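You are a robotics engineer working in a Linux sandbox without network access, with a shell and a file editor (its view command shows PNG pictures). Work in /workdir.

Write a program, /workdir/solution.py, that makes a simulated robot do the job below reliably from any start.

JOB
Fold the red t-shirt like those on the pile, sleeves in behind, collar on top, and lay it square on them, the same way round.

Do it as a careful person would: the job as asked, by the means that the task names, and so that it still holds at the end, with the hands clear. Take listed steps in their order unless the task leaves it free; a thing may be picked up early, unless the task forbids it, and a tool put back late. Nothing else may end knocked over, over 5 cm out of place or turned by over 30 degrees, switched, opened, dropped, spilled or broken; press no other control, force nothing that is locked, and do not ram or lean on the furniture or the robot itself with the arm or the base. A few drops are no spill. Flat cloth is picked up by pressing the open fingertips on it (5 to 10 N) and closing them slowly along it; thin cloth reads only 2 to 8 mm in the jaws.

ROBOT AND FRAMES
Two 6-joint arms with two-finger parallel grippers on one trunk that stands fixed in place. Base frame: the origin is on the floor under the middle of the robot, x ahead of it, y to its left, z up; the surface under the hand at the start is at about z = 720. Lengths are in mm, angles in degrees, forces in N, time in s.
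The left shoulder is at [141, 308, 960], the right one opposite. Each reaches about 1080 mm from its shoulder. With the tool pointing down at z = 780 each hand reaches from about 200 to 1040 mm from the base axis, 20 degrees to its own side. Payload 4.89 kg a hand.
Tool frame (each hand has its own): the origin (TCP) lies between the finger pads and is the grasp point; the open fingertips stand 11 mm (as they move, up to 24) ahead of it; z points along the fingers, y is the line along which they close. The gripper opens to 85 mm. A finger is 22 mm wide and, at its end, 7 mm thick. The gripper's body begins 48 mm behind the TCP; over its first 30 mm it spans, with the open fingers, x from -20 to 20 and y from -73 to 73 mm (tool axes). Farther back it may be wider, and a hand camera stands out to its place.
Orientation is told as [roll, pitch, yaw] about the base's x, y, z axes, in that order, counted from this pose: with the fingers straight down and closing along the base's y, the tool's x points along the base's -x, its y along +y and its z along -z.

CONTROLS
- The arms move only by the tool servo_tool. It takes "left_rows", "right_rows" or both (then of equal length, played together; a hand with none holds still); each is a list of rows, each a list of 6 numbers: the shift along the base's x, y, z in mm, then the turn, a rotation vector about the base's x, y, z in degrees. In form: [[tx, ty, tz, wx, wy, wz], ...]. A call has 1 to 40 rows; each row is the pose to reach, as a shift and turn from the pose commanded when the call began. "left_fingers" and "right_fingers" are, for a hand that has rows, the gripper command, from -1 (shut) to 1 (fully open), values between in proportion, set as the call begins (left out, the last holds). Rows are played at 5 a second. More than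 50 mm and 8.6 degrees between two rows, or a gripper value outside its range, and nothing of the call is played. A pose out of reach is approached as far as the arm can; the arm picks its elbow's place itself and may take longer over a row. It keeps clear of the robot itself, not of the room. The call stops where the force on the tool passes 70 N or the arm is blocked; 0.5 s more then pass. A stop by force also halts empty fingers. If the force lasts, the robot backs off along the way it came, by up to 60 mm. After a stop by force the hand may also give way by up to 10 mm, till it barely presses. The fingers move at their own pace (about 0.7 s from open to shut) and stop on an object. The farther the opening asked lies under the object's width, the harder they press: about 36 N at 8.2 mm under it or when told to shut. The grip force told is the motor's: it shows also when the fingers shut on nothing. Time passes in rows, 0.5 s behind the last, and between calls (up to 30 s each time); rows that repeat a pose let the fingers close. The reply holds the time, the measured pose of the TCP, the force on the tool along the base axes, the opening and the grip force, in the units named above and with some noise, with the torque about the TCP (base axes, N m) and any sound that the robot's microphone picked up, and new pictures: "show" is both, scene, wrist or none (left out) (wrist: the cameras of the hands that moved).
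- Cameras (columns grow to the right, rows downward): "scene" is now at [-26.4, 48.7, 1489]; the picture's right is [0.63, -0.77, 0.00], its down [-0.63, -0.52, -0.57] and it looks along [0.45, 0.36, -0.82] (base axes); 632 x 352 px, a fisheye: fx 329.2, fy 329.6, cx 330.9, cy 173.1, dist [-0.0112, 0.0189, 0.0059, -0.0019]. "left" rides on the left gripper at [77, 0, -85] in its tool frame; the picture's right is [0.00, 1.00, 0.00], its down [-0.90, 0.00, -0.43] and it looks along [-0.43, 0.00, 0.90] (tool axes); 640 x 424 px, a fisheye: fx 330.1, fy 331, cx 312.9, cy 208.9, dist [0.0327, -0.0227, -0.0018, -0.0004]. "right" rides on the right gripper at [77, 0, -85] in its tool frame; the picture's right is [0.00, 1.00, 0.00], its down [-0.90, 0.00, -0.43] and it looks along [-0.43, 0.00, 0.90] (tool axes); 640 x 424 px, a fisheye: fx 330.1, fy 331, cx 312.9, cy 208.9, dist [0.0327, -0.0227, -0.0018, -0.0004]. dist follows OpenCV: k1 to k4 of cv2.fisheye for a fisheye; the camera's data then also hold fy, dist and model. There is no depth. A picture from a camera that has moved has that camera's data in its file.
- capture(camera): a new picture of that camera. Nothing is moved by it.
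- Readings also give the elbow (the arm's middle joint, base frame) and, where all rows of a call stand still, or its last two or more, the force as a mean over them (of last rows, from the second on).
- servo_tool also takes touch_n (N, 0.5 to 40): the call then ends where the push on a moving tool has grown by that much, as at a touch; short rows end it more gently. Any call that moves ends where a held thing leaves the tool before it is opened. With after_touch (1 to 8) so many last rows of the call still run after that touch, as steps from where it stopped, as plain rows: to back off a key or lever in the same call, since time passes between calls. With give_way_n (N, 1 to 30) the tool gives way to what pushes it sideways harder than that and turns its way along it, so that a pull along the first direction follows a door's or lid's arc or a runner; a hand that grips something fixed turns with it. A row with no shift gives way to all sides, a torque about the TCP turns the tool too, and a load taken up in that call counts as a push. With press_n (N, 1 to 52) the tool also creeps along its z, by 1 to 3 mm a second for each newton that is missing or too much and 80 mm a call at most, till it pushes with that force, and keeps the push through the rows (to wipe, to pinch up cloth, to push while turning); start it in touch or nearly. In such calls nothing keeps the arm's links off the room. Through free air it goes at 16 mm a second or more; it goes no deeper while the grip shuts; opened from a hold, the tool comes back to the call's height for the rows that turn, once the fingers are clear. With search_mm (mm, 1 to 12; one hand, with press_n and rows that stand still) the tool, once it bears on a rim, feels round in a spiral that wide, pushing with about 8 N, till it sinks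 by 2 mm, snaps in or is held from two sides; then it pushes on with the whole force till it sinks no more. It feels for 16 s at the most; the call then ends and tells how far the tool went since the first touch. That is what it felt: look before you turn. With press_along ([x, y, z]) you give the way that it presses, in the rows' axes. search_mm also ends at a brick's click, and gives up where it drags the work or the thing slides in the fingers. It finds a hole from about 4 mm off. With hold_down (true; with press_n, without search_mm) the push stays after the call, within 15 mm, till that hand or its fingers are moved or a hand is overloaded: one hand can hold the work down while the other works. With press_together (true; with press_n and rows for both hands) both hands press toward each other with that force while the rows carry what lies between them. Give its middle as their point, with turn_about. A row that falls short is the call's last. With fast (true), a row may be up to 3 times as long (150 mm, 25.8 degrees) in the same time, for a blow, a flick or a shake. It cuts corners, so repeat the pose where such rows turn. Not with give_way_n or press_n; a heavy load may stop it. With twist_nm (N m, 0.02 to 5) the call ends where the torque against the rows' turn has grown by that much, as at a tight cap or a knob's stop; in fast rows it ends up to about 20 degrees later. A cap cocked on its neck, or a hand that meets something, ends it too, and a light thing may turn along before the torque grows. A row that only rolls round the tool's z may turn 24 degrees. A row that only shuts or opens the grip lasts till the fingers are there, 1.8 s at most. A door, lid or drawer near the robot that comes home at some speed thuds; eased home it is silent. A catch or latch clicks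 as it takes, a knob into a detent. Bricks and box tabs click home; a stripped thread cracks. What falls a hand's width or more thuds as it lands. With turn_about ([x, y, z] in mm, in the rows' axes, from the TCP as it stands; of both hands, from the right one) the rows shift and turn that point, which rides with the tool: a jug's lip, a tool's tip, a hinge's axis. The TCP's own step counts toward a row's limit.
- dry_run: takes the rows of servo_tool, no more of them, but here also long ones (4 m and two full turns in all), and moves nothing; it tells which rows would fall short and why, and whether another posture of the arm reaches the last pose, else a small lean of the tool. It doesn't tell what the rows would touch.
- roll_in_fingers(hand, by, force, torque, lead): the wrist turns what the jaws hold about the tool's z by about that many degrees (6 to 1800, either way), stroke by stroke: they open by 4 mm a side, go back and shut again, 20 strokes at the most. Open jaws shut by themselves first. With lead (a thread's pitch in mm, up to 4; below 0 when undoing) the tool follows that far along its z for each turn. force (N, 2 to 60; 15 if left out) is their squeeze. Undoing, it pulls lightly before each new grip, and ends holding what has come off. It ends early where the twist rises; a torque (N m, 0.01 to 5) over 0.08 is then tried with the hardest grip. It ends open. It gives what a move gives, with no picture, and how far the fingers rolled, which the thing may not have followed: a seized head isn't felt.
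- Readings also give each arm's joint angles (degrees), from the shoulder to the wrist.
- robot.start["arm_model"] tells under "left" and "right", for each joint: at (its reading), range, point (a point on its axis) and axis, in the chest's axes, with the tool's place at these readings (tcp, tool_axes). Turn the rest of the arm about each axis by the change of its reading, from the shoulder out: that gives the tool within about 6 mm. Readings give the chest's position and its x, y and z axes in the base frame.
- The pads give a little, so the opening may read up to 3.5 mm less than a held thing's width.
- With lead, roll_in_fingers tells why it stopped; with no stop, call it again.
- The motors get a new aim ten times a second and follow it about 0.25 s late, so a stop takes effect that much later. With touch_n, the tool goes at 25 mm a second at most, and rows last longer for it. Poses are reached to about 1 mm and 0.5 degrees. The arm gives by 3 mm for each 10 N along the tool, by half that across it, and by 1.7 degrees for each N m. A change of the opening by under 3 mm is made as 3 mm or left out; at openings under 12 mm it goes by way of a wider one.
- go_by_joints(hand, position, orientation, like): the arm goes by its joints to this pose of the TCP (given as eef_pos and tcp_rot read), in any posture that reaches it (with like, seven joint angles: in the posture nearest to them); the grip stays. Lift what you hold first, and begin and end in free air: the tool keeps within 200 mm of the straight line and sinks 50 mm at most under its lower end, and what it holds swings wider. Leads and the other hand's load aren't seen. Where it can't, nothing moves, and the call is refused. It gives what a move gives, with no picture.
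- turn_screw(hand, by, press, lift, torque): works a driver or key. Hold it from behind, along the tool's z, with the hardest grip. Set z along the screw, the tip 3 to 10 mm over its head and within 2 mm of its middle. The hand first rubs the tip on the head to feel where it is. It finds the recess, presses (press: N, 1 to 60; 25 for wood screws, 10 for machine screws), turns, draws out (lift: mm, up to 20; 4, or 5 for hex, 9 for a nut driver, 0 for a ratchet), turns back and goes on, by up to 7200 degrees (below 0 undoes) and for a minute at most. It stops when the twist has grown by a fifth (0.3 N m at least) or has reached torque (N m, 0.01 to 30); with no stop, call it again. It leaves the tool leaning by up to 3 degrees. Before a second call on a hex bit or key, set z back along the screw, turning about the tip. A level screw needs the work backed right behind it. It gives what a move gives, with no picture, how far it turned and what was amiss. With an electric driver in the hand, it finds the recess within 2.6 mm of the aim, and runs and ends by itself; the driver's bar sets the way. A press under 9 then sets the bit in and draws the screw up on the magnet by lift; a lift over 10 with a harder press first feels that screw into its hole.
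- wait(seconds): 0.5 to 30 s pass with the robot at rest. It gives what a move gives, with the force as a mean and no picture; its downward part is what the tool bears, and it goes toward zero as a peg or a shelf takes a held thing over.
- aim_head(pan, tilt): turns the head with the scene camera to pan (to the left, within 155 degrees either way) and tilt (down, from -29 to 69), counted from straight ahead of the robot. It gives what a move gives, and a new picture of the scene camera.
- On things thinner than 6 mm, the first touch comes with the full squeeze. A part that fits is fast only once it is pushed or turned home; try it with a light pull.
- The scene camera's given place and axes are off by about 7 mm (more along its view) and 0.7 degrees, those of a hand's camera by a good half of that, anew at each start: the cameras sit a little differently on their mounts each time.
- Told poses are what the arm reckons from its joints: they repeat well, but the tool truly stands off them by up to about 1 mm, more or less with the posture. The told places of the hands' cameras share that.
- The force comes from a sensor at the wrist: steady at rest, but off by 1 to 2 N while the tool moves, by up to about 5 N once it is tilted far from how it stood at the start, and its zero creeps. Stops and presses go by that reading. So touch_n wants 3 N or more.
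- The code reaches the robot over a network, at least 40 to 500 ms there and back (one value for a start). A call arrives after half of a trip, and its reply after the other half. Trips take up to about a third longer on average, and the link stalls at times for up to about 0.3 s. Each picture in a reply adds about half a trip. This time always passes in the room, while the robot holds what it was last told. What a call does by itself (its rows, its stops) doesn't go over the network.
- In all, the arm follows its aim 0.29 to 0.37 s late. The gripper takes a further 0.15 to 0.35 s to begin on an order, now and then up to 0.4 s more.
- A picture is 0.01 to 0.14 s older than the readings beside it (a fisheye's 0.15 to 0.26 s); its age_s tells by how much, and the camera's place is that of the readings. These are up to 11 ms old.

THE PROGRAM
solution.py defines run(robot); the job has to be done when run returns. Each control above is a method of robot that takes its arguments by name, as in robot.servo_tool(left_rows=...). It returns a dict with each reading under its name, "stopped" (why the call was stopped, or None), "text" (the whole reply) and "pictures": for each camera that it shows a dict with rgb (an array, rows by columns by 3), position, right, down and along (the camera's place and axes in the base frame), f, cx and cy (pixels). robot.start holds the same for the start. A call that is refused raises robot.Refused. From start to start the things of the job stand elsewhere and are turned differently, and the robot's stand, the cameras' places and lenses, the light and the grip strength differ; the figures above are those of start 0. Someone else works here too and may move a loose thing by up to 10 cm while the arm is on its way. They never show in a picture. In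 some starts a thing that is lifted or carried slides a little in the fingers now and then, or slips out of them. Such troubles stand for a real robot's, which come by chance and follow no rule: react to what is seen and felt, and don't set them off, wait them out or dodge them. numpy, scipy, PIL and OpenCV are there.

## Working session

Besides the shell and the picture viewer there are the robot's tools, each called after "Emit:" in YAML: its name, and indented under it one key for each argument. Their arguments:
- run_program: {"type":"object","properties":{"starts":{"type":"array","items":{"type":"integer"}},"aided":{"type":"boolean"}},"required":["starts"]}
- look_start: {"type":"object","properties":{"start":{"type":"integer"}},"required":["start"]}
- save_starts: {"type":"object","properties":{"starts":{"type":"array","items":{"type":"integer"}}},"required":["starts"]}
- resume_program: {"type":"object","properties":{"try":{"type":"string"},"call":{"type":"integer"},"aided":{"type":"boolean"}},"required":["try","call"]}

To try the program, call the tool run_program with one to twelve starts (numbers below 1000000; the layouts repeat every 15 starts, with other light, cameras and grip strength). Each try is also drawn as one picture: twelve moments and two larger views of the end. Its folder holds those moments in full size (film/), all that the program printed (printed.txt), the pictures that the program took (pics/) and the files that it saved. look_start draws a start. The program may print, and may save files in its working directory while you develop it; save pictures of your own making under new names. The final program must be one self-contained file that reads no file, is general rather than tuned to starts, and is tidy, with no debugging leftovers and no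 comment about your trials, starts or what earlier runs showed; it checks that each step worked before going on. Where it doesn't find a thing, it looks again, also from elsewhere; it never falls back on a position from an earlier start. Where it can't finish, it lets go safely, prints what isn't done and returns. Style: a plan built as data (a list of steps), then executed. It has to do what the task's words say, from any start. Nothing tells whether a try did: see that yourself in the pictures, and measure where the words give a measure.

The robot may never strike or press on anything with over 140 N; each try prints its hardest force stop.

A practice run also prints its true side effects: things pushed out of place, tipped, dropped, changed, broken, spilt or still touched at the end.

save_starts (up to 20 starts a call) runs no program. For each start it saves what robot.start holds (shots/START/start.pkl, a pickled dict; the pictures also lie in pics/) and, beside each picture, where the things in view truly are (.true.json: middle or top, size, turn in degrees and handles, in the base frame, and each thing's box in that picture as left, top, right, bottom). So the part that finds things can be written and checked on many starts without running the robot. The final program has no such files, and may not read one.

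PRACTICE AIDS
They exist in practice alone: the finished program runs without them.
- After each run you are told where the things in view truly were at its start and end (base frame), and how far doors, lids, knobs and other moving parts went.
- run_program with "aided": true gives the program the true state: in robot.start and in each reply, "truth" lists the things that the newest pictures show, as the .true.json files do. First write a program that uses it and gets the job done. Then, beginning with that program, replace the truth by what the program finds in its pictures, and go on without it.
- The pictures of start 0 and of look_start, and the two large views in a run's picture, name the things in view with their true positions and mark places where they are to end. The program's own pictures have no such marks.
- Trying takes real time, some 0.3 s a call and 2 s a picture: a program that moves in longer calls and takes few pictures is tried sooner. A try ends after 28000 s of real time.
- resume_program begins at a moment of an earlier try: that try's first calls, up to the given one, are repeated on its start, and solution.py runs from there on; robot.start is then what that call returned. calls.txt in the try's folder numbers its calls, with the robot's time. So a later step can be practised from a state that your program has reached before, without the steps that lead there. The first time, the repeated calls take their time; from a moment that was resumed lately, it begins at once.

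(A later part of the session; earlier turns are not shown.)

```bash
cd /workdir && cat src/70_job.py dev/x1.py dev/rec.py dev/build.py
```

```text
# ---------------------------------------------------------------- the job

class Job:
    def __init__(self, robot):
        self.hands = Hands(robot)
        self.room, self.eyes, self.handling = self.hands.room, Eyes(self.hands), Handling(self.hands)
        self.pattern = Pattern()
        self.shirt = self.frame = None
        self.tried = 0

    def look(self, near=None, z=TABLE + 4):
        self.shirt = self.eyes.shirt(self.shirt.middle if near is None else near, z)

    def survey(self):
        hands, eyes, room = self.hands, self.eyes, self.room
        start = hands.robot.start["pictures"]
        pictures = [Picture(start[hand], hands.at[hand]) for hand in HANDS] + [Picture(start["scene"])]
        near = eyes.spot_shirt(pictures)
        if near is not None:
            room.middle = near
        hands.move({hand: [hands.arms[hand].leaning_to_reach(raised(hands.at[hand], 1150))] for hand in HANDS})
        pictures = eyes.look_round()
        room.set_mat(eyes.mat(pictures))
        near = eyes.spot_shirt(pictures)
        near = room.middle if near is None else near
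        for hand in HANDS:
            eyes.calibrate(hand, near)
        view, patch = eyes.top_of_pile(pictures, room.middle, 800, TABLE + 35, 4.0)
        room.pile_top = TABLE + 42
        self.find_pile(view.points(patch).mean(0))
        self.look(near)

    def nearest_hand(self, xy):
        return min(HANDS, key=lambda hand: norm(self.hands.arms[hand].base[:2] - xy))

    def find_pile(self, near):
        self.room.pile = self.eyes.pile(near, self.nearest_hand(near))

    def folding_room(self, frame):
        """How much room the hands will have for folding a shirt that lies in this frame."""
        rooms = []
        for first, second, turn in [((20, 140 * side), (280, 210 * side), 0) for side in (1, -1)] \
                + [((along, 72), (along, -72), 90) for along in (20, 400)]:
            options = []
            for hands in (HANDS, HANDS[::-1]):
                places = frame.at(*first), frame.at(*second)
                options.append(self.room.for_hands({hand: pose(xy, TABLE + 24, self.hands.arms[hand].azimuth(xy) + wrap(
                    bearing(facing - xy) - self.hands.arms[hand].azimuth(xy))) for hand, xy, facing in zip(hands, places, places[::-1])}))
            rooms.append(np.max(options, 0) + 15)
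        return np.min(rooms, 0)

    def hold_by_hem(self, frame, flip):
        grips = []
        for side in (1, -1):
            out = unit(frame.at(-1, side) - frame.origin)
            grips.append((self.shirt.outline.nearest(frame.at(0, side * Pattern.HEM[1]) + 25 * out) - VAR['corner_inset'] * out, bearing(out)))
        frame, _ = self.handling.spread(self.shirt, grips, 290, 440, flip=flip, wanted=self.folding_room)
        self.look(frame.at(200))

    def tidy_sleeves(self):
        frame = self.frame
        self.handling.brush([(frame.at(335, side * 135), frame.at(290, side * 275)) for side in (1, -1)], VAR['brush_z'])
        self.look()

    def side_edge(self, side, start, end):
        along, across = self.frame.local(self.shirt.outline.ring).T
        return np.median(side * across[(along > start) & (along < end) & (side * across > 40)])

    def fold_side(self, side, edge, resting, kind):
        frame, ring = self.frame, self.shirt.outline.ring
        along, across = frame.local(ring).T
        hem = np.median(along[(along < 60) & (abs(side * across - 125) < 15)])
        cuff = frame.local(self.shirt.outline.nearest(frame.at(*((Pattern.CUFF + Pattern.TIP) / 2 * (1, side))))) * (1, side)
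        seam = self.side_edge(side, 30, 70)
        if kind == 'into':
            grips, yaws, opening, tilt, allow = [(hem + 36, seam - 11), cuff + (6, -12)], (90, 90 + 25 * side), 36, 55, 0
        elif kind == 'small':
            grips, yaws, opening, tilt, allow = [(hem + 14, seam - 10), cuff + (5, -9)], (0, 25 * side), 26, 25, 4
        elif kind == 'corner':
            grips, yaws, opening, tilt, allow = [(hem + 13, seam - 13), cuff + (6, -12)], (-45 * side, 90 + 25 * side), 40, 55, 0
        grips = np.array(grips)
        ends = np.c_[grips[:, 0], 2 * edge - grips[:, 1] + allow]
        self.handling.turn_over(self.shirt, list(zip(frame.at(*(grips * (1, side)).T), bearing(frame.forward) + np.array(yaws))),
                                frame.at(*(ends * (1, side)).T), VAR['side_h'] * (grips[:, 1] - edge), resting, tilt, opening)
        self.look(z=TABLE + 7)

    def fold_across(self, kind):
        frame, ring = self.frame, self.shirt.outline.ring
        along, across = frame.local(ring).T
        hem, collar = np.median(along[(along < 60) & (abs(across) < 70)]), along.max()
        edges = np.array([side * self.side_edge(side, hem + 25, hem + 70) for side in (1, -1)])
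        middle = (self.side_edge(1, collar - 130, collar - 70) - self.side_edge(-1, collar - 130, collar - 70)) / 2
        if kind == 'corner':
            inset, sides, yaws, opening, tilt = 15, edges - (15, -15), (-45, 45), 44, 45
        elif kind == 'small':
            inset, sides, yaws, opening, tilt = 12, edges - (22, -22), (90, 90), 30, 30
        elif kind == 'one':
            inset, sides, yaws, opening, tilt = 12, np.array([edges.mean()]), (0,), 70, 55
        grips = frame.at(hem + inset, sides)
        ends = frame.at(collar - 16 - inset - VAR['cross_allow'], middle + sides - np.mean(sides))
        self.handling.turn_over(self.shirt, list(zip(grips, bearing(frame.forward) + np.array(yaws))), ends, [VAR['cross_h']] * 2, 26, tilt, opening)
        self.look(frame.at(320), z=TABLE + 12)
        ring = self.shirt.outline.ring
        self.packet = Rectangle.fitted(ring).facing(frame.forward).reaching(ring)

    def drape(self, packet, goal, top, flip, two, tilt=28.0):
        handling, hands = self.handling, self.hands
        length, half = packet.size[0], packet.size[1] / 2 - 22
        inset, opening = VAR['inset'], VAR['opening']
        hang = length - inset - 8
        paths = []
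        for across in ((half, -half) if two else (0.0,)):
            grip, yaw = packet.at(inset - length / 2, across), bearing(packet.forward) + 90
            high = top + 24 + hang + 5
            turn = wrap(bearing(goal.forward) - bearing(packet.forward) + 180 * flip)
            way = [pose(grip, TABLE + 24, yaw), pose(grip + 15 * packet.forward, TABLE + 80, yaw),
                   pose(grip + 90 * packet.forward, TABLE + 24 + hang * 0.8, yaw)]
            start, stop = packet.at(inset - length / 2 + 150), goal.at(goal.size[0] / 2 + 15)
            for share in np.linspace(0, 1, 6):
                frame = Frame(start + (stop - start) * share, heading(bearing(packet.forward) + turn * share))
                way.append(pose(frame.at(0, across), high + 15, yaw + turn * share))
            way.append(way[-1])
            across *= -1 if flip else 1
            last = goal.size[0] / 2 - length + inset + VAR['end_allow']
            for share in np.linspace(0, 1, 7)[1:]:
                lean = tilt * share * goal.forward
                along = goal.size[0] / 2 + 15 + (last - goal.size[0] / 2 - 15) * (share + 0.06 * np.sin(np.pi * share))
                way.append(with_tips_at(goal.at(along, across), top + 15 + (hang - 15) * (1 - share), yaw + turn, lean))
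            paths.append(np.array(way))
        given, clear = handling.share_out(*paths)
        log('drape room', clear)
        if clear < -5:
            raise Trouble("the hands don't get at the pile")
        handling.pinch({hand: path[0] for hand, path in given.items()}, self.shirt, opening)
        handling.carry({hand: path[1:10] for hand, path in given.items()}, 150, spin=35, show='scene')
        handling.carry({hand: path[10:] for hand, path in given.items()}, 120, show='scene')
        handling.let_go({hand: -goal.forward for hand in given}, opening=60, sweep=45)
VAR=dict(side_h=0.9,cross_allow=0,cross_h=130,inset=22,opening=60,end_allow=8,corner_inset=18,brush_z=8,show='scene',sides=('into','small'),cross='corner')
def run(robot):
    robot=Rec(robot); J,c=resumed(robot); VAR.update(c['var']); robot.aim_head(pan=0,tilt=48)
    P=Handling.pinch
    def pinch(s,poses,*a):
        r=P(s,poses,*a)
        for h in poses: robot.capture(camera=h)
        return r
    Handling.pinch=pinch
    C=Handling.let_go
    def let_go(s,d,**k):
        for h in d: robot.capture(camera=h)
        C(s,d,**k)
    Handling.let_go=let_go
    J.look(np.array(c['near']))
    f,sc=J.pattern.find_hem(J.shirt.outline); log('hem',sc); J.hold_by_hem(f,True)
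    J.frame,sc=J.pattern.find_hem(J.shirt.outline); J.tidy_sleeves(); J.frame,sc=J.pattern.find_hem(J.shirt.outline)
    J.fold_side(1,92,16,VAR['sides'][0]); J.fold_side(-1,92,18,VAR['sides'][1]); J.fold_across(VAR['cross']); log('packet',J.packet.size)
    print('done',robot.t)

# ======== practice only
import pickle, time, sys, traceback
_log=open('log.txt','w'); _obs=open('obs.pkl','wb'); np.set_printoptions(precision=1,suppress=True,linewidth=200)
def log(*a): print(*a,file=_log,flush=True)
class Rec:
    def __init__(s,robot):
        global REC; REC=s
        s._r=robot; s.start=robot.start; s.Refused=robot.Refused; s.tag='start'; s.t0=time.time(); s.n=0; s.truth=None; s.t=robot.start.get('t'); s.all={}
        s.f=open('shots.pkl','wb'); s.keep('start',robot.start)
    def keep(s,name,res):
        for t in res.get('truth') or []:
            s.all[t['name']]=t
            if 'red' in t['name']: s.truth=t
        if res.get('pictures'): pickle.dump((s.n,s.tag,res),s.f); s.f.flush()
    def __getattr__(s,name):
        def call(**k):
            res=getattr(s._r,name)(**k)
            if name=='dry_run': return res
            s.n+=1; s.keep(name,res); s.t=res.get('t',s.t)
            if 'left_eef_pos' in res:
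                o=' '.join(f'{a}={round(v,2) if isinstance(v,float) else v}' for a,v in k.items() if 'rows' not in a and a!='fast').replace('_fingers','')
                f=lambda v:' '.join(f'{x:.0f}' for x in v)
                st=res['stopped'] or ''
                log(f"#{s.n} [{time.time()-s.t0:.0f}] t={res['t']} n={max([len(v) for a,v in k.items() if 'rows' in a] or [0])} {o} {'touch' if 'as much as' in st else 'STOP '+st[:200] if st else ''}",
                    *[f"|{h[0]} {f(res[h+'_eef_pos'][:2])} {res[h+'_eef_pos'][2]} r {f(res[h+'_tcp_rot'])} F {f(res[h+'_force'])} w{res[h+'_gripper_width']}" for h in HANDS if h+'_rows' in k])
                extra=[l for l in res['text'].split('\n') if not l.startswith(('t:','left_','right_','chest','head','stopped')) and 'joints allow' not in l and l.strip() and 'picture' not in l]
                if extra: log('     ',' / '.join(extra)[:300])
            return res
        return call
_LAST=[]
def _keep(cls):
    init=cls.__init__
    def f(s,pictures,*a): init(s,pictures,*a); s.pictures=pictures
    cls.__init__=f
_keep(TopView)
def _trace(cls,name):
    f=getattr(cls,name)
    def g(s,*a,**k):
        REC.tag=name; log('>>',name,*[x for x in a if isinstance(x,(int,float,str))],{q:v for q,v in k.items() if isinstance(v,(int,float,str,np.bool_))} or '')
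        try: return f(s,*a,**k)
        except Trouble as e: log('!! trouble in',name,e); raise
    setattr(cls,name,g)
def _looked(f):
    def g(s,*a,**k):
        r=f(s,*a,**k); sh=s.shirt; T=REC.truth
        log('OBS',REC.tag,REC.n,sh.middle,'area',sh.area,'print',sh.print_area,{k:v for k,v in (T or {}).items() if k not in('name','corners','box')})
        pickle.dump((REC.tag,REC.n,[vars(p) for p in sh.view.pictures],T),_obs); _obs.flush()
        log('CTX',REC.n,dict(at=s.hands.at['left'][:3].round().tolist(),error={h:v.round(2).tolist() for h,v in s.eyes.error.items()},mat=[*s.room.mat.origin.round(1).tolist(),round(float(bearing(s.room.mat.forward)),2),*s.room.mat.size.round().tolist()],pile=[*s.room.pile.origin.round(1).tolist(),round(float(bearing(s.room.pile.forward)),2),*s.room.pile.size.round(1).tolist()],near=sh.middle.round().tolist()))
        return r
    return g
Job.look=_looked(Job.look)
for _n in [n for n in vars(Job) if n.startswith(('hold_','fold_','drape','survey','draw_','stack','tidy_','pull_','lay_'))]: _trace(Job,_n)
def resumed(robot):
    """a Job for a resumed try, from the embedded context"""
    now=robot.wait(seconds=0.5); c=min(CTX,key=lambda c:norm(np.array(c['at'])-now['left_eef_pos'])); log('context',c)
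    robot.start=dict(now,arm_model=ARM_MODEL,pictures={h:{'position':np.zeros(3)} for h in HANDS}); robot.start['chest position']=[0,0,960.]
    J=Job(robot); J.eyes.mount={h:np.array([77.,0,-85]) for h in HANDS}; J.eyes.error={h:np.array(v) for h,v in c['error'].items()}
    R=lambda q:Rectangle(q[:2],heading(q[2]),*q[3:]); J.room.set_mat(R(c['mat'])); J.room.pile=R(c['pile']); J.room.pile_top=762.
    return J,c
"""build.py [dev file] [run:call[:var]]... : solution.py = src (+ recorder + dev file + resume contexts)"""
import sys,glob,re,pickle,ast,numpy as np
src=''.join(open(f).read() for f in sorted(glob.glob('/workdir/src/*.py')))
if len(sys.argv)>1:
    src+=open('/workdir/dev/rec.py').read(); ctx=[]
    for a in sys.argv[2:]:
        run,call,*var=a.split(':'); L=open(f'/workdir/runs/{run}/log.txt').read(); call=int(call)
        m=re.search(rf'^CTX {call} (.*)',L,re.M)
        if m: c=ast.literal_eval(m.group(1))
        else:
            sys.path.insert(0,'/workdir/dev'); from sv import *
            allp=[q for q in pictures('/workdir/runs/'+run) if q[0]<30]; E=Eyes.__new__(Eyes); E.room=Room({}); M=E.mat([q[3] for q in allp if q[1]=='start' and q[0]>0][:6])
            t=[t for q in allp for t in q[4].get('truth',[]) if 'teal' in t['name']][0]
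            err=eval(re.search(r'^cal (.*)',L,re.M).group(1),{'array':list}); T=[o[3] for o in observations('/workdir/runs/'+run) if o[1]==call][0]
            at=[float(x) for x in re.search(rf'^#{call-2} .*\|l (\S+) (\S+) (\S+)',L,re.M).groups()]
            c=dict(at=at,error=err,mat=[*M.origin.round().tolist(),float(bearing(M.forward)),*M.size.round().tolist()],pile=[*t['centre'][:2],t['yaw']+90,216,175],near=T['centre'][:2])
        c['var']=eval(f'dict({":".join(var)})'); ctx.append(c)
    S=pickle.load(open('/workdir/shots/0/start.pkl','rb'))
    src+=f"\nCTX={ctx!r}\nARM_MODEL={S['arm_model']!r}\n"+open(sys.argv[1]).read()
open('/workdir/solution.py','w').write(src)
```

```bash
cd /workdir && python3 dev/build.py dev/x1.py 005_start13:72 && tail -c 1500 solution.py | head -c 300; ls runs; cat dev/seq.py dev/shots.py dev/sv.py dev/mock.py
```

```text
 [-170.0, 170.0], [-175.0, 175.0]], 'point': [[60.0, -420.0, 0.0], [-14.7, -304.0, 0.0], [-14.7, -304.0, 0.0], [214.6, -312.2, 381.0], [541.9, -101.5, 334.2], [473.2, 5.3, 334.2], [557.3, 59.4, 234.3]], 'axis': [[0.0, 0.0, 1.0], [-0.5412, 0.8409, 0.0], [0.0, 0.0, 0.0], [-0.5412, 0.8409, 0.0], [0.541002_start1
003_start3
004_start1
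004_start13
004_start3
004_start4
005_start0
005_start1
005_start10
005_start12
005_start13
005_start14
005_start3
005_start4
005_start5
005_start6
005_start7
005_start9
006_start13
007_start1
import sys; sys.path.insert(0,'/workdir/dev')
from obs import *
half=float(sys.argv[2]); cell=float(sys.argv[3]); per=int(sys.argv[4]); ims=[]
for r in sys.argv[5:]:
    r,*sel=r.split(':'); row=[]
    for tag,n,ps,T in observations('runs/'+r):
        if sel and not any(tag.startswith(s) for s in sel[0].split(',')): continue
        z={'drape':775,'stack':775,'fold_across':732,'fold_side':727}.get(tag,724)
        row.append(tile(ps,T,f"{r.split('start')[1]} {tag} #{n} {T['lies_open'] if T else ''}",half,cell,z)[0])
    ims+=[row[i:i+per] for i in range(0,len(row),per)]
grid(ims,sys.argv[1])
import sys; sys.path.insert(0,'/workdir/dev')
from obs import *
want=[int(x) for x in sys.argv[3].split(',')]; ims=[]; per=int(sys.argv[4]) if len(sys.argv)>4 else 3
got={n:res for n,tag,res in stream('runs/'+sys.argv[2]+'/shots.pkl') if n in want}
for n in want:
    for c,p in got[n]['pictures'].items():
        im=np.zeros((424,640,3),'u1'); a=p['rgb']; im[:a.shape[0],:a.shape[1]]=a; cv2.putText(im,f'{n} {c}',(3,16),0,.6,(255,255,0),2); ims.append(im)
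grid([ims[i:i+per] for i in range(0,len(ims),per)],sys.argv[1])
import sys; sys.path.insert(0,'/workdir/dev')
from obs import *
def handpose(p):
    A=np.array([p['right'],p['down'],p['along']]); B=np.array([[0,1,0],[-.903,0,-.43],[-.43,0,.903]])
    T=A.T@B; pos=np.array(p['position'])-T@np.array([77,0,-85.])
    R=Rotation.from_matrix(T*[-1,1,-1]); return pose_from_reading(pos,R.as_euler('xyz',degrees=True),0)
def pictures(run):
    for n,tag,res in stream(run+'/shots.pkl'):
        for c,p in res['pictures'].items(): yield n,tag,c,Picture(p,None if c=='scene' else handpose(p)),res
if __name__=='__main__':
    rows=[]
    for r in sys.argv[2:]:
        ps=[p for n,tag,c,p,res in pictures(r) if tag=='start' and n>0][:6]
        rows.append([cv2.resize(p.rgb,(320,212)) for p in ps])
    grid(rows,sys.argv[1])
"""kinematic stand-in for the robot: catches crashes and bad rows; the cloth never moves"""
import pickle,json,sys,os,numpy as np,cv2
from scipy.spatial.transform import Rotation as Rot
sys.path.insert(0,'/workdir/dev'); from cam import Cam
class Refused(Exception): pass
class Mock:
    Refused=Refused
    def __init__(s,i,G):
        s.G=G; s.start=pickle.load(open(f'/workdir/shots/{i}/start.pkl','rb')); th={}
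        for c in ('scene','left','right'):
            for t in json.load(open(f'/workdir/shots/{i}/pics/000_{c}.true.json'))['things']: th[t['name']]=t
        if len(th)<2: th['t']={'name':'folded teal t-shirt','centre':[200,-740,751],'yaw':-140}
        s.start['truth']=s.truth=list(th.values()); s.t=0; s.st=dict(s.start); s.arm={h:G['Arm'](s.start['arm_model'][h],np.array([0,0,960.])) for h in ('left','right')}
        s.P={h:np.array(s.start[h+'_eef_pos']) for h in s.arm}; s.R={h:Rot.from_euler('xyz',s.start[h+'_tcp_rot'],degrees=True) for h in s.arm}
        s.P0,s.R0=dict(s.P),dict(s.R); s.start0=dict(s.start); s.yaw={h:0. for h in s.arm}; s.w={h:85. for h in s.arm}; s.worst=99
        s.room=G['Room'](s.arm)
        m=np.array(s.truth[0]['centre'][:2]); rot=i in(2,8,11)
        s.ang=-45 if rot else 0; s.mc={0:(600,210),1:(590,-20),2:(440,-380),3:(575,-10),4:(580,0),5:(690,195),6:(590,110),7:(640,0),8:(440,-400),9:(580,50),10:(680,0),11:(420,-420),12:(690,120),13:(590,-20),14:(570,-20)}[i%15]
        s.paint(None)
    def paint(s,poly):
        im=np.full((1400,1400,3),170,np.uint8); px=lambda q:((np.array(q)+[900,1400])/2)[...,::-1].astype(np.int32)
        def rect(c,a,l,w):
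            f=s.G['heading'](a); g=s.G['left_of'](f); return np.array([c+f*l/2*x+g*w/2*y for x,y in((1,1),(1,-1),(-1,-1),(-1,1))])
        cv2.fillPoly(im,[px(rect(np.array(s.mc),s.ang,800,1200))],(80,120,165)); t=s.truth[1]
        cv2.fillPoly(im,[px(s.G['Frame'](t['centre'][:2],s.G['heading'](t['yaw']+90)).at(*(1.06*np.array([(-108,88),(92,88),(108,52),(93,0),(108,-52),(92,-88),(-108,-88)])).T))],(70,180,180))
        cv2.fillPoly(im,[px(np.array(s.truth[0]['corners'])[:,:2] if poly is None else poly)],(200,70,60)); s.im=im
    def pic(s,c):
        p=dict(s.start['pictures'][c])
        if c!='scene':
            D=s.R[c]*s.R0[c].inv(); p['position']=s.P[c]+D.apply(p['position']-s.P0[c])
            for k in('right','down','along'): p[k]=D.apply(p[k])
        C=Cam(p); h,w=C.rgb.shape[:2]; uv=np.stack(np.meshgrid(np.arange(w),np.arange(h)),-1); q=C.on_plane(uv,722)
        p['rgb']=cv2.remap(s.im,((q[...,1]+1400)/2).astype('f'),((q[...,0]+900)/2).astype('f'),1); return p
    def capture(s,camera): return {'pictures':{camera:s.pic(camera)},'truth':s.truth,'stopped':None,'text':''}
    def reply(s,show=None,stop=None):
        r=dict(s.start); r['t']=round(s.t,1); r['pictures']={}; r['stopped']=stop; r['text']=''
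        for h in s.arm:
            r[h+'_eef_pos']=s.P[h].round(1).tolist(); r[h+'_tcp_rot']=s.R[h].as_euler('xyz',degrees=True).tolist(); r[h+'_gripper_width']=s.w[h]
            r[h+'_joint angles']=[0]*6+[s.arm[h].side*s.yaw[h]]; r['truth']=s.truth
            if show in('wrist','both'): r['pictures'][h]=s.pic(h)
        if show in('scene','both'): r['pictures']['scene']=s.pic('scene')
        return r
    def aim_head(s,**k): return s.reply('scene')
    def wait(s,seconds): s.t+=seconds; return s.reply()
    def dry_run(s,**k): return {'text':''}
    def servo_tool(s,show=None,fast=False,**k):
        json.dumps(k); poses={}; n=0; stop=None
        for h in s.arm:
            if h+'_fingers' in k:
                assert h+'_rows' in k and abs(k[h+'_fingers'])<=1; s.w[h]=max(4.,(k[h+'_fingers']+1)*42.5)
            rows=np.array(k.get(h+'_rows',[[0]*6]),float); assert 1<=len(rows)<=40; n=max(n,len(rows))
            a=np.vstack([np.zeros(6),rows]); R=Rot.from_rotvec(a[:,3:],degrees=True)
            if np.linalg.norm(np.diff(a[:,:3],axis=0),axis=1).max()>50*(1+2*fast) or np.degrees((R[1:]*R[:-1].inv()).magnitude().max())>8.6*(1+2*fast): raise Refused('step')
            ps=[]
            for q,r in zip(rows,R[1:]):
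                p=s.G['pose_from_reading'](s.P[h]+q[:3],(r*s.R[h]).as_euler('xyz',degrees=True),s.yaw[h]); s.yaw[h]=p[3]; ps.append(p)
            s.P[h]=s.P[h]+rows[-1,:3]; s.R[h]=R[-1]*s.R[h]; poses[h]=np.array(ps)
        if 'touch_n' in k: stop='stopped in row 1 (x hand): the force on the tool changed by as much as was asked'
        r=s.room.for_hands(poses).min()
        if r<-8: print('   tight',round(r),s.t,{h:(round(s.arm[h].balls(p)[1].min()),p[-1].round().tolist()) for h,p in poses.items()})
        s.t+=n/5+.8; return s.reply(show,stop)

def hook(G,M):
    """ideal cloth: repaint the shirt after each handling step"""
    H,Pn,Frame=G['Handling'],G['Pattern'],G['Frame']; half=np.array([Pn.HEM,Pn.ARMPIT,Pn.CUFF,Pn.TIP,Pn.HORN,Pn.NAPE]); flat=np.vstack([half,half[-2::-1]*(1,-1)])
    def show(poly): M.poly=np.array(poly); M.paint(M.poly)
    def refl(P,a,n): d=(P-a)@n; return P-2*np.maximum(d,0)[:,None]*n
    def dense(P): return G['resampled'](np.vstack([P,P[:1]]),5.)
    def union(P,a,n):
        im=np.zeros((3000,3000),'u1'); d=(P-a)@n
        for Q in (P-np.maximum(d,0)[:,None]*n, P-(d+np.maximum(d,0))[:,None]*n): cv2.fillPoly(im,[(Q+1500).astype('i')],1)
        im=cv2.morphologyEx(im,cv2.MORPH_OPEN,np.ones((5,5),'u1'))
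        return max(cv2.findContours(im,cv2.RETR_EXTERNAL,cv2.CHAIN_APPROX_NONE)[0],key=len)[::4,0]-1500.
    M.show=show; M.flat=flat
    f0=H.lay_out
    def lay_out(s,*a,**k):
        fr=f0(s,*a,**k); show(fr.at(*np.array([(-15,0),(300,110),(470,0),(330,-110)]).T)); return fr
    H.lay_out=lay_out; f1=H.spread
    def spread(s,shirt,grips,span,drop,*a,**k):
        r=f1(s,shirt,grips,span,drop,*a,**k); fr=r[0]
        if span<330: show(fr.at(*(flat-(19,0)).T))
        elif span<460: show(fr.at(*np.array([(-15,235),(50,235),(60,160),(320,160),(320,-160),(60,-160),(50,-235),(-15,-235)]).T))
        else:
            a,b=Pn.HEM*1.,Pn.TIP*(1,-1); u=G['unit'](b-a); n=G['left_of'](u); n*=-np.sign(n@(Pn.NAPE-a)); Q=union(dense(flat),a,n)-(a+b)/2
            show(fr.at(-Q@n,Q@u))
        return r
    H.spread=spread; f2=H.turn_over
    def turn_over(s,shirt,grips,ends,*a,**k):
        f2(s,shirt,grips,ends,*a,**k); grips=[g[0] for g in grips]; show(union(dense(M.poly),(np.mean(grips,0)+np.mean(ends,0))/2,G['unit'](grips[0]-ends[0])))
    H.turn_over=turn_over
    for C in (H,G['Job']):
        if hasattr(C,'drape'):
            f3=C.drape
            def drape(s,*a,**k):
                r=f3(s,*a,**k); show(s.room.pile.corners()); return r
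            C.drape=drape
if __name__=='__main__':
    os.makedirs('/tmp/mock',exist_ok=True); os.chdir('/tmp/mock')
    for a in sys.argv[1:]:
        i=int(a.split(':')[0]); G={}; exec(compile(open('/workdir/solution.py').read(),'/workdir/solution.py','exec'),G); print('start',a); M=Mock(i,G); hook(G,M)
        if ':' in a:
            c=G['CTX'][int(a.split(':')[1])]; M.P['left']=np.array(c['at'],float); M.P['right']=np.array([500,-400,1200.]); M.show(G['Frame'](np.array(c['near'])-(180,0),(1,0)).at(*M.flat.T))
        G['run'](M); os.system(f'cp log.txt log{i}.txt')
```

Emit:
resume_program:
  try: "005_start13"
  call: 74
  aided: true

```text
start 13: the program ran to its end; ended at 283 s after 74 calls; force stops 0; side effects: none; picture: runs/008_start13/film.png
truly, at the start (base frame, mm): red t-shirt middle [600.0, 145.0, 746.0], its own corners (two of the hem, then the upper outer ends) [[619.0, 140.0, 721.0], [578.0, 193.0, 721.0], [551.0, 226.0, 725.0], [675.0, 80.0, 721.0]], the middle of its top edge [585.0, 259.0, 721.0], 24% lying open; folded teal t-shirt middle [605.0, -297.0, 751.0], turned -66.0 degrees; folded yellow t-shirt middle [602.0, -296.0, 730.0], turned -68.0 degrees
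truly, at the end (base frame, mm): red t-shirt middle [479.0, 79.0, 740.0], its own corners (two of the hem, then the upper outer ends) [[390.0, 80.0, 745.0], [353.0, 24.0, 748.0], [483.0, 96.0, 729.0], [456.0, 36.0, 737.0]], the middle of its top edge [399.0, 104.0, 721.0], 18% lying open
done 282.3
```

```bash
cd /workdir && cut -c1-260 runs/008_start13/log.txt | grep -v '^CTX' ; python3 dev/seq.py view/a.png 300 1.2 3 008_start13; cat dev/obs.py
```

```text
#1 [1] t=144.2 n=0 seconds=0.5 
context {'at': [648.0, 204.0, 1220.1], 'error': {'left': [-1.45121722, 0.68171159], 'right': [4.35886104, 0.02655998]}, 'mat': [591.0, 42.0, 89.86949721791152, 1196.0, 797.0], 'pile': [605.0, -297.0, 24.0, 216, 175], 'near': [776.0, 111.0], 'var': {}}
#2 [4] t=145.5 n=0 pan=0 tilt=48 
#3 [7] t=147.8 n=3 left=1.0 right=1.0  |l 665 223 1220.3 r -14 1 8 F -0 -0 -1 w85.2 |r 614 -82 1219.5 r 17 -7 7 F -0 0 -1 w85.2
OBS start 5 [737. 103.] area 104540.0 print 0.0 {'centre': [776.0, 111.0, 726.0], 'top_z': 749.0, 'own_corners': [[588.0, 293.0, 722.0], [572.0, -26.0, 728.0], [848.0, -127.0, 737.0], [864.0, 333.0, 723.0]], 'lies_open': 0.7, 'neck': [773.0, 99.0, 726.0]}
hem 0.9692237328343407
>> hold_by_hem True 
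#6 [15] t=151.7 n=7 left=-0.06 right=-0.06  |l 603 275 811.0 r -0 0 -49 F -0 -0 -0 w40.3 |r 589 -13 810.0 r -0 -0 41 F 0 -1 -0 w40.3
#7 [16] t=152.6 n=1   |l 602 274 765.3 r -0 0 -49 F -0 -0 1 w40.3 |r 588 -13 764.7 r -0 -0 41 F 0 -1 0 w40.3
#8 [23] t=154.6 n=6 touch_n=6 touch |l 603 274 744.8 r -0 0 -49 F -1 -0 2 w40.3
#9 [35] t=156.6 n=6 touch_n=6 touch |r 589 -13 745.2 r -0 -0 41 F 0 -0 1 w40.3
#10 [66] t=162.3 n=1 left=-1.0 right=-1.0  |l 603 274 746.3 r -0 0 -49 F -2 -0 5 w4.1 |r 589 -12 746.3 r -0 -0 41 F 1 1 4 w3.1
#13 [98] t=166.3 n=14   |l 295 268 1219.3 r 0 -0 -61 F -1 -1 -0 w4.1 |r 222 -1 1218.5 r 0 -0 28 F 1 0 -0 w2.9
#14 [108] t=167.9 n=4 touch_n=3.5 touch |l 298 280 1219.6 r -0 -0 -61 F -1 -3 -1 w4.1 |r 219 -13 1218.8 r 0 0 28 F 1 2 -1 w2.9
#15 [116] t=169.0 n=1 show=scene  |l 295 274 1220.5 r 0 0 -62 F -0 -1 -1 w4.1 |r 221 -5 1219.9 r -0 0 29 F 1 1 -1 w2.9
#16 [132] t=171.4 n=4 show=scene  |l 404 245 1108.6 r 0 0 -62 F -1 -1 -1 w4.1 |r 329 -34 1107.8 r -0 -0 29 F 0 0 -0 w2.9
#17 [144] t=173.2 n=4 show=scene  |l 512 216 995.6 r 0 0 -62 F -1 -1 -1 w4.1 |r 438 -63 995.7 r -0 -0 29 F 0 1 -0 w2.9
#18 [164] t=175.9 n=9 show=scene  |l 788 142 750.6 r 0 0 -62 F -2 -1 0 w4.1 |r 713 -137 750.7 r -0 -0 29 F 0 0 1 w2.9
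#21 [187] t=180.4 n=9 left=0.06 right=0.06  |l 827 131 840.1 r 0 0 -62 F -1 0 -0 w45.1 |r 752 -148 840.4 r -0 -0 29 F 0 -0 -0 w45.6
#22 [189] t=182.9 n=8 left=1.0 right=1.0  |l 500 152 1219.4 r -11 6 5 F -1 0 -1 w85.2 |r 519 -52 1219.7 r 11 6 6 F 1 -0 -0 w85.2
OBS hold_by_hem 24 [595.8  77.8] area 127908.0 print 0.0 {'centre': [582.0, 60.0, 725.0], 'top_z': 749.0, 'own_corners': [[800.0, 152.0, 748.0], [729.0, -131.0, 743.0], [394.0, -66.0, 740.0], [554.0, 307.0, 726.0]], 'lies_open': 0.85, 'neck': [393.0, 121.0, 72
>> tidy_sleeves 
#25 [195] t=187.6 n=7 right=-0.67 left=-0.67  |l 505 235 804.1 r 0 0 -36 F -1 -0 -0 w13.7 |r 420 -22 804.0 r -0 0 -0 F 0 -0 0 w14.4
#26 [208] t=190.8 n=12   |l 592 354 804.3 r 0 0 -36 F -0 -0 -1 w13.7 |r 418 -169 804.0 r -0 0 -0 F 0 -0 -1 w14.4
#27 [210] t=193.2 n=7 left=1.0 right=1.0  |l 534 174 1220.5 r -11 6 7 F -1 0 -1 w85.2 |r 555 -34 1220.2 r 11 5 8 F 0 -0 -0 w85.2
OBS tidy_sleeves 29 [583.8  57.8] area 133512.0 print 0.0 {'centre': [575.0, 40.0, 724.0], 'top_z': 747.0, 'own_corners': [[782.0, 149.0, 747.0], [729.0, -139.0, 743.0], [401.0, -172.0, 725.0], [546.0, 296.0, 726.0]], 'lies_open': 0.89, 'neck': [388.0, 90.0, 7
>> fold_side 1 92 16 into 
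#30 [216] t=196.5 n=7 right=-0.15  |r 680 -128 854.1 r -0 -0 74 F 0 -0 0 w36.5
#31 [220] t=200.6 n=8 left=-0.15  |l 434 -156 812.1 r 0 0 -81 F -1 -0 -0 w36.0
#32 [222] t=201.7 n=1   |l 434 -156 766.1 r 0 0 -81 F -1 0 -0 w36.0 |r 680 -128 807.2 r -0 -0 74 F 0 -0 0 w36.5
#33 [230] t=205.3 n=14 touch_n=6 touch |r 680 -128 745.8 r -0 -0 74 F -0 0 1 w36.5
#34 [241] t=207.3 n=6 touch_n=6 touch |l 434 -156 745.7 r 0 0 -81 F -1 -1 1 w36.0
#35 [282] t=213.1 n=1 right=-1.0 left=-1.0  |l 434 -156 746.6 r 0 0 -81 F -0 -0 3 w3.6 |r 680 -127 747.4 r -0 -0 74 F -1 0 3 w4.8
#38 [330] t=217.0 n=14 show=scene  |l 511 109 753.2 r -22 -39 -73 F 0 -3 1 w3.6 |r 703 -48 754.6 r 0 44 74 F -1 1 1 w2.4
#41 [374] t=220.8 n=8 right=0.04 left=0.04  |l 519 137 843.2 r -22 -39 -73 F -1 -0 -1 w43.9 |r 712 -20 843.2 r -0 44 73 F 1 -1 -1 w43.9
#42 [376] t=223.0 n=7 left=1.0 right=1.0  |l 524 155 1219.5 r -12 6 5 F -1 0 -0 w85.2 |r 544 -49 1220.5 r 12 6 6 F -0 -0 -0 w85.2
OBS fold_side 44 [601.8 111.8] area 91140.0 print 0.0 {'centre': [601.0, 94.0, 727.0], 'top_z': 756.0, 'own_corners': [[798.0, 161.0, 746.0], [733.0, -72.0, 734.0], [495.0, 113.0, 739.0], [561.0, 311.0, 726.0]], 'lies_open': 0.62, 'neck': [407.0, 109.0, 723.0]
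>> fold_side -1 92 18 small 
#45 [383] t=227.1 n=8 right=-0.39 left=-0.39  |l 542 284 812.1 r -0 0 -41 F -0 -0 -1 w25.9 |r 799 125 812.4 r 6 -5 -17 F 1 -1 0 w25.7
#46 [389] t=228.9 n=1   |l 542 284 766.5 r 0 0 -41 F -1 -0 -0 w25.9 |r 800 124 767.9 r 6 -5 -17 F 0 -0 -0 w25.7
#47 [399] t=230.8 n=6 touch_n=6 touch |r 800 125 750.9 r 6 -5 -17 F 0 -0 2 w25.7
#48 [413] t=232.7 n=6 touch_n=6 touch |l 543 284 746.6 r 0 -0 -41 F -1 -0 1 w25.9
#49 [461] t=238.5 n=1 right=-1.0 left=-1.0  |l 542 284 747.3 r 0 -0 -41 F -1 -0 4 w4.3 |r 799 124 751.1 r 6 -5 -17 F 0 -0 0 w1.9
#52 [539] t=243.5 n=15 show=scene  |l 465 20 761.5 r -0 0 -41 F -0 -0 -0 w4.1 |r 769 12 761.7 r 0 0 -16 F 0 -0 1 w1.9
#55 [570] t=247.1 n=8 right=-0.2 left=-0.2  |l 456 -9 851.2 r -0 0 -41 F -1 -0 -1 w34.1 |r 760 -17 850.9 r 0 0 -16 F 1 -0 -1 w34.1
#56 [574] t=250.2 n=8 left=1.0 right=1.0  |l 533 204 1219.3 r -12 6 10 F -1 0 -1 w85.2 |r 549 -19 1219.5 r 13 3 11 F 0 -0 0 w85.2
OBS fold_side 58 [588.8  30.8] area 50744.0 print 0.0 {'centre': [592.0, 50.0, 733.0], 'top_z': 766.0, 'own_corners': [[747.0, 12.0, 757.0], [739.0, -74.0, 734.0], [491.0, 95.0, 729.0], [467.0, 36.0, 742.0]], 'lies_open': 0.36, 'neck': [407.0, 111.0, 722.0]}
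>> fold_across corner 
#59 [581] t=254.0 n=8 left=0.04  |l 779 52 810.0 r -0 0 29 F 0 0 -1 w43.9
#60 [584] t=257.1 n=9 right=0.04  |r 743 -71 809.6 r 0 0 119 F 0 -0 0 w44.4
#61 [592] t=258.9 n=1   |l 778 53 763.8 r -0 0 29 F -1 -0 -1 w43.9 |r 744 -71 764.8 r 0 0 119 F 1 -0 0 w44.4
#62 [604] t=260.9 n=6 touch_n=6 touch |r 743 -71 744.7 r 0 0 119 F 1 -0 2 w44.4
#63 [621] t=262.7 n=6 touch_n=6 touch |l 779 53 746.9 r -0 0 29 F -1 -0 3 w44.4
#64 [681] t=268.4 n=1 right=-1.0 left=-1.0  |l 779 53 748.1 r -0 0 29 F -2 -0 4 w6.0 |r 743 -70 746.6 r 0 0 119 F 0 0 4 w4.1
#67 [751] t=273.9 n=17 show=scene  |l 441 147 769.4 r -0 -0 29 F -1 -2 1 w6.0 |r 405 24 770.3 r 0 0 119 F 1 0 0 w4.1
#70 [793] t=277.6 n=8 right=0.22 left=0.22  |l 411 155 858.7 r -0 -0 29 F -1 -1 -1 w52.8 |r 376 32 859.9 r 0 0 119 F 0 0 -0 w52.1
#71 [800] t=280.4 n=10 right=1.0  |r 425 -41 1220.4 r 11 6 9 F 1 0 -0 w85.2
#72 [802] t=282.3 n=6 left=1.0  |l 395 162 1218.6 r -12 6 8 F -2 -1 -1 w85.2
OBS fold_across 74 [460.9  73.9] area 26960.0 print 1168.0 {'centre': [479.0, 79.0, 740.0], 'top_z': 777.0, 'own_corners': [[390.0, 80.0, 745.0], [353.0, 24.0, 748.0], [483.0, 96.0, 729.0], [456.0, 36.0, 737.0]], 'lies_open': 0.18, 'neck': [399.0, 104.0, 721.0
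packet [206.5 131. ]
import glob,pickle,types,sys
exec(''.join(open(f).read() for f in sorted(glob.glob('/workdir/src/[1-5]*.py'))))
def stream(f):
    with open(f,'rb') as h:
        while True:
            try: yield pickle.load(h)
            except EOFError: return
def pic(d):
    p=Picture.__new__(Picture); p.__dict__.update(d); return p
def observations(run):
    for tag,n,ps,T,*more in stream(run+'/obs.pkl'): yield tag,n,[pic(p) for p in ps],T
def tile(pics,T,label,half=320,cell=2.5,z=723,mid=None,marks=True):
    if mid is None:
        v=TopView(pics,(580,0),800,z,5.); P=v.points(largest_patch(v.colours.red)); mid=(P.min(0)+P.max(0))/2
    v=TopView(pics,mid,half,z,cell); im=np.ascontiguousarray(v.rgb[::-1,::-1]); n=len(im)
    px=lambda p:tuple(int(round(x)) for x in (n-1-v.cells(np.array(p)[:2]))[::-1])
    if T and marks:
        for c,p in zip(((0,255,255),(0,255,255),(255,255,0),(255,255,0),(255,255,255)),T['own_corners']+[T['neck']]): cv2.circle(im,px(p),2,c,-1)
    cv2.putText(im,label,(2,12),0,.42,(255,255,255),1); return im,px
def grid(rows,out):
    n=max(map(len,rows)); z=np.zeros_like(rows[0][0])
    cv2.imwrite(out,np.vstack([np.hstack(r+[z]*(n-len(r))) for r in rows])[...,::-1])
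if __name__=='__main__':
    grid([[tile(ps,T,f"{r.split('start')[1]} {tag} #{n} {T['lies_open'] if T else ''}",300,2.8)[0] for tag,n,ps,T in observations(r) if tag!='heap'][:8] for r in sys.argv[2:]],sys.argv[1])
```

View /workdir/view/a.png

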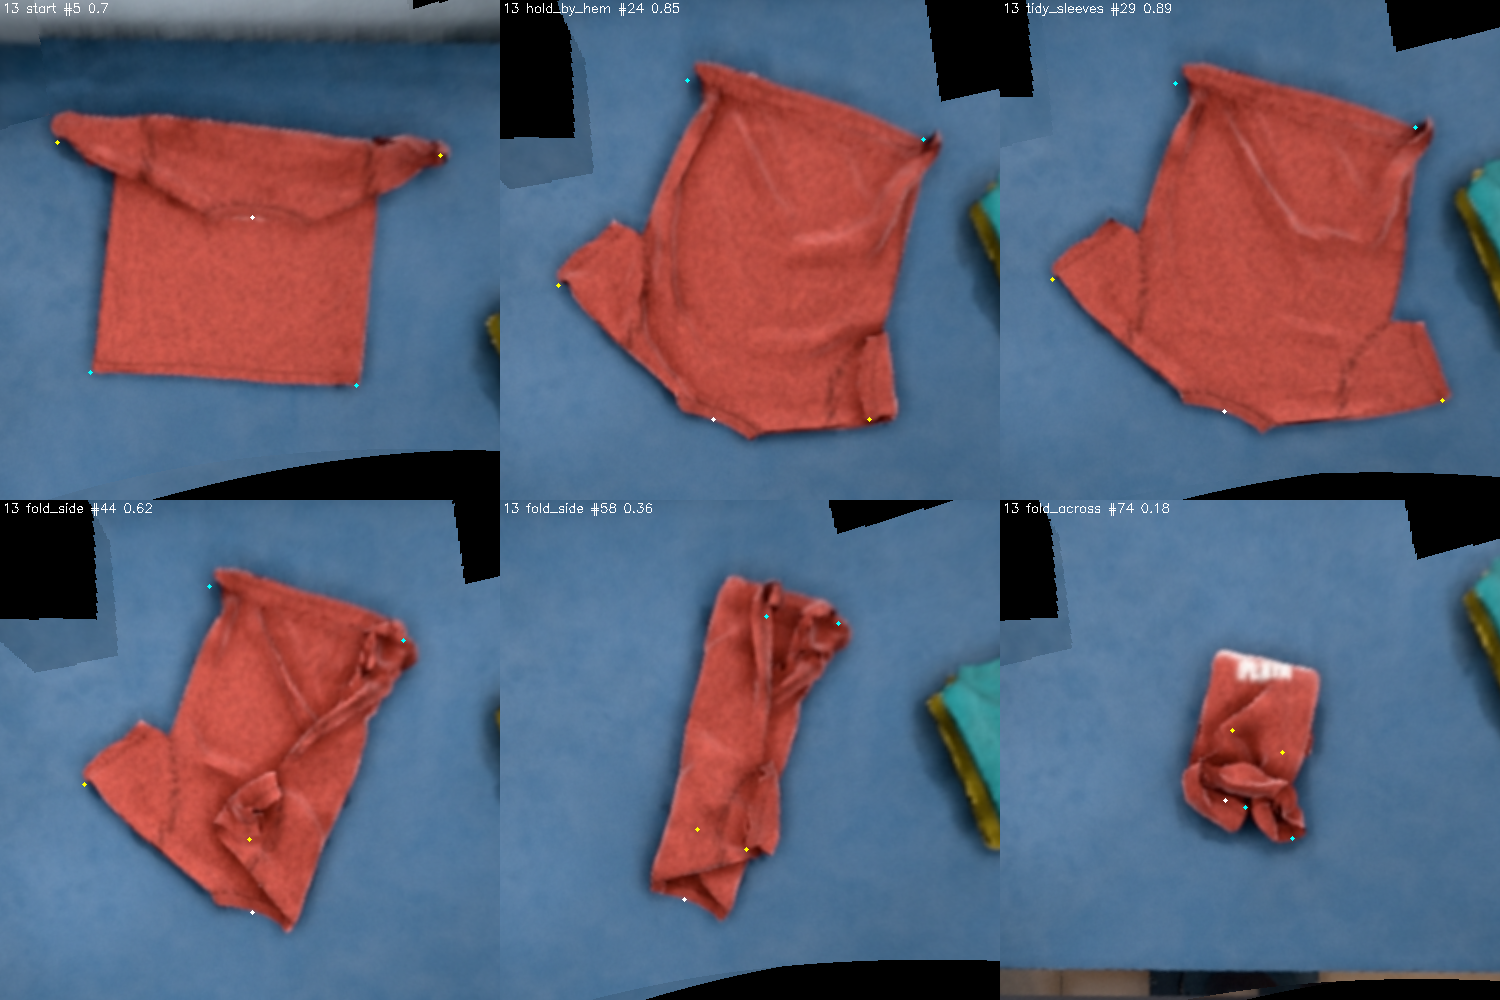

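```bash
cd /workdir && python3 dev/shots.py view/a.png 008_start13 11,12,15,16,17,18,19,20,23 3
```

```text
(no output)
```

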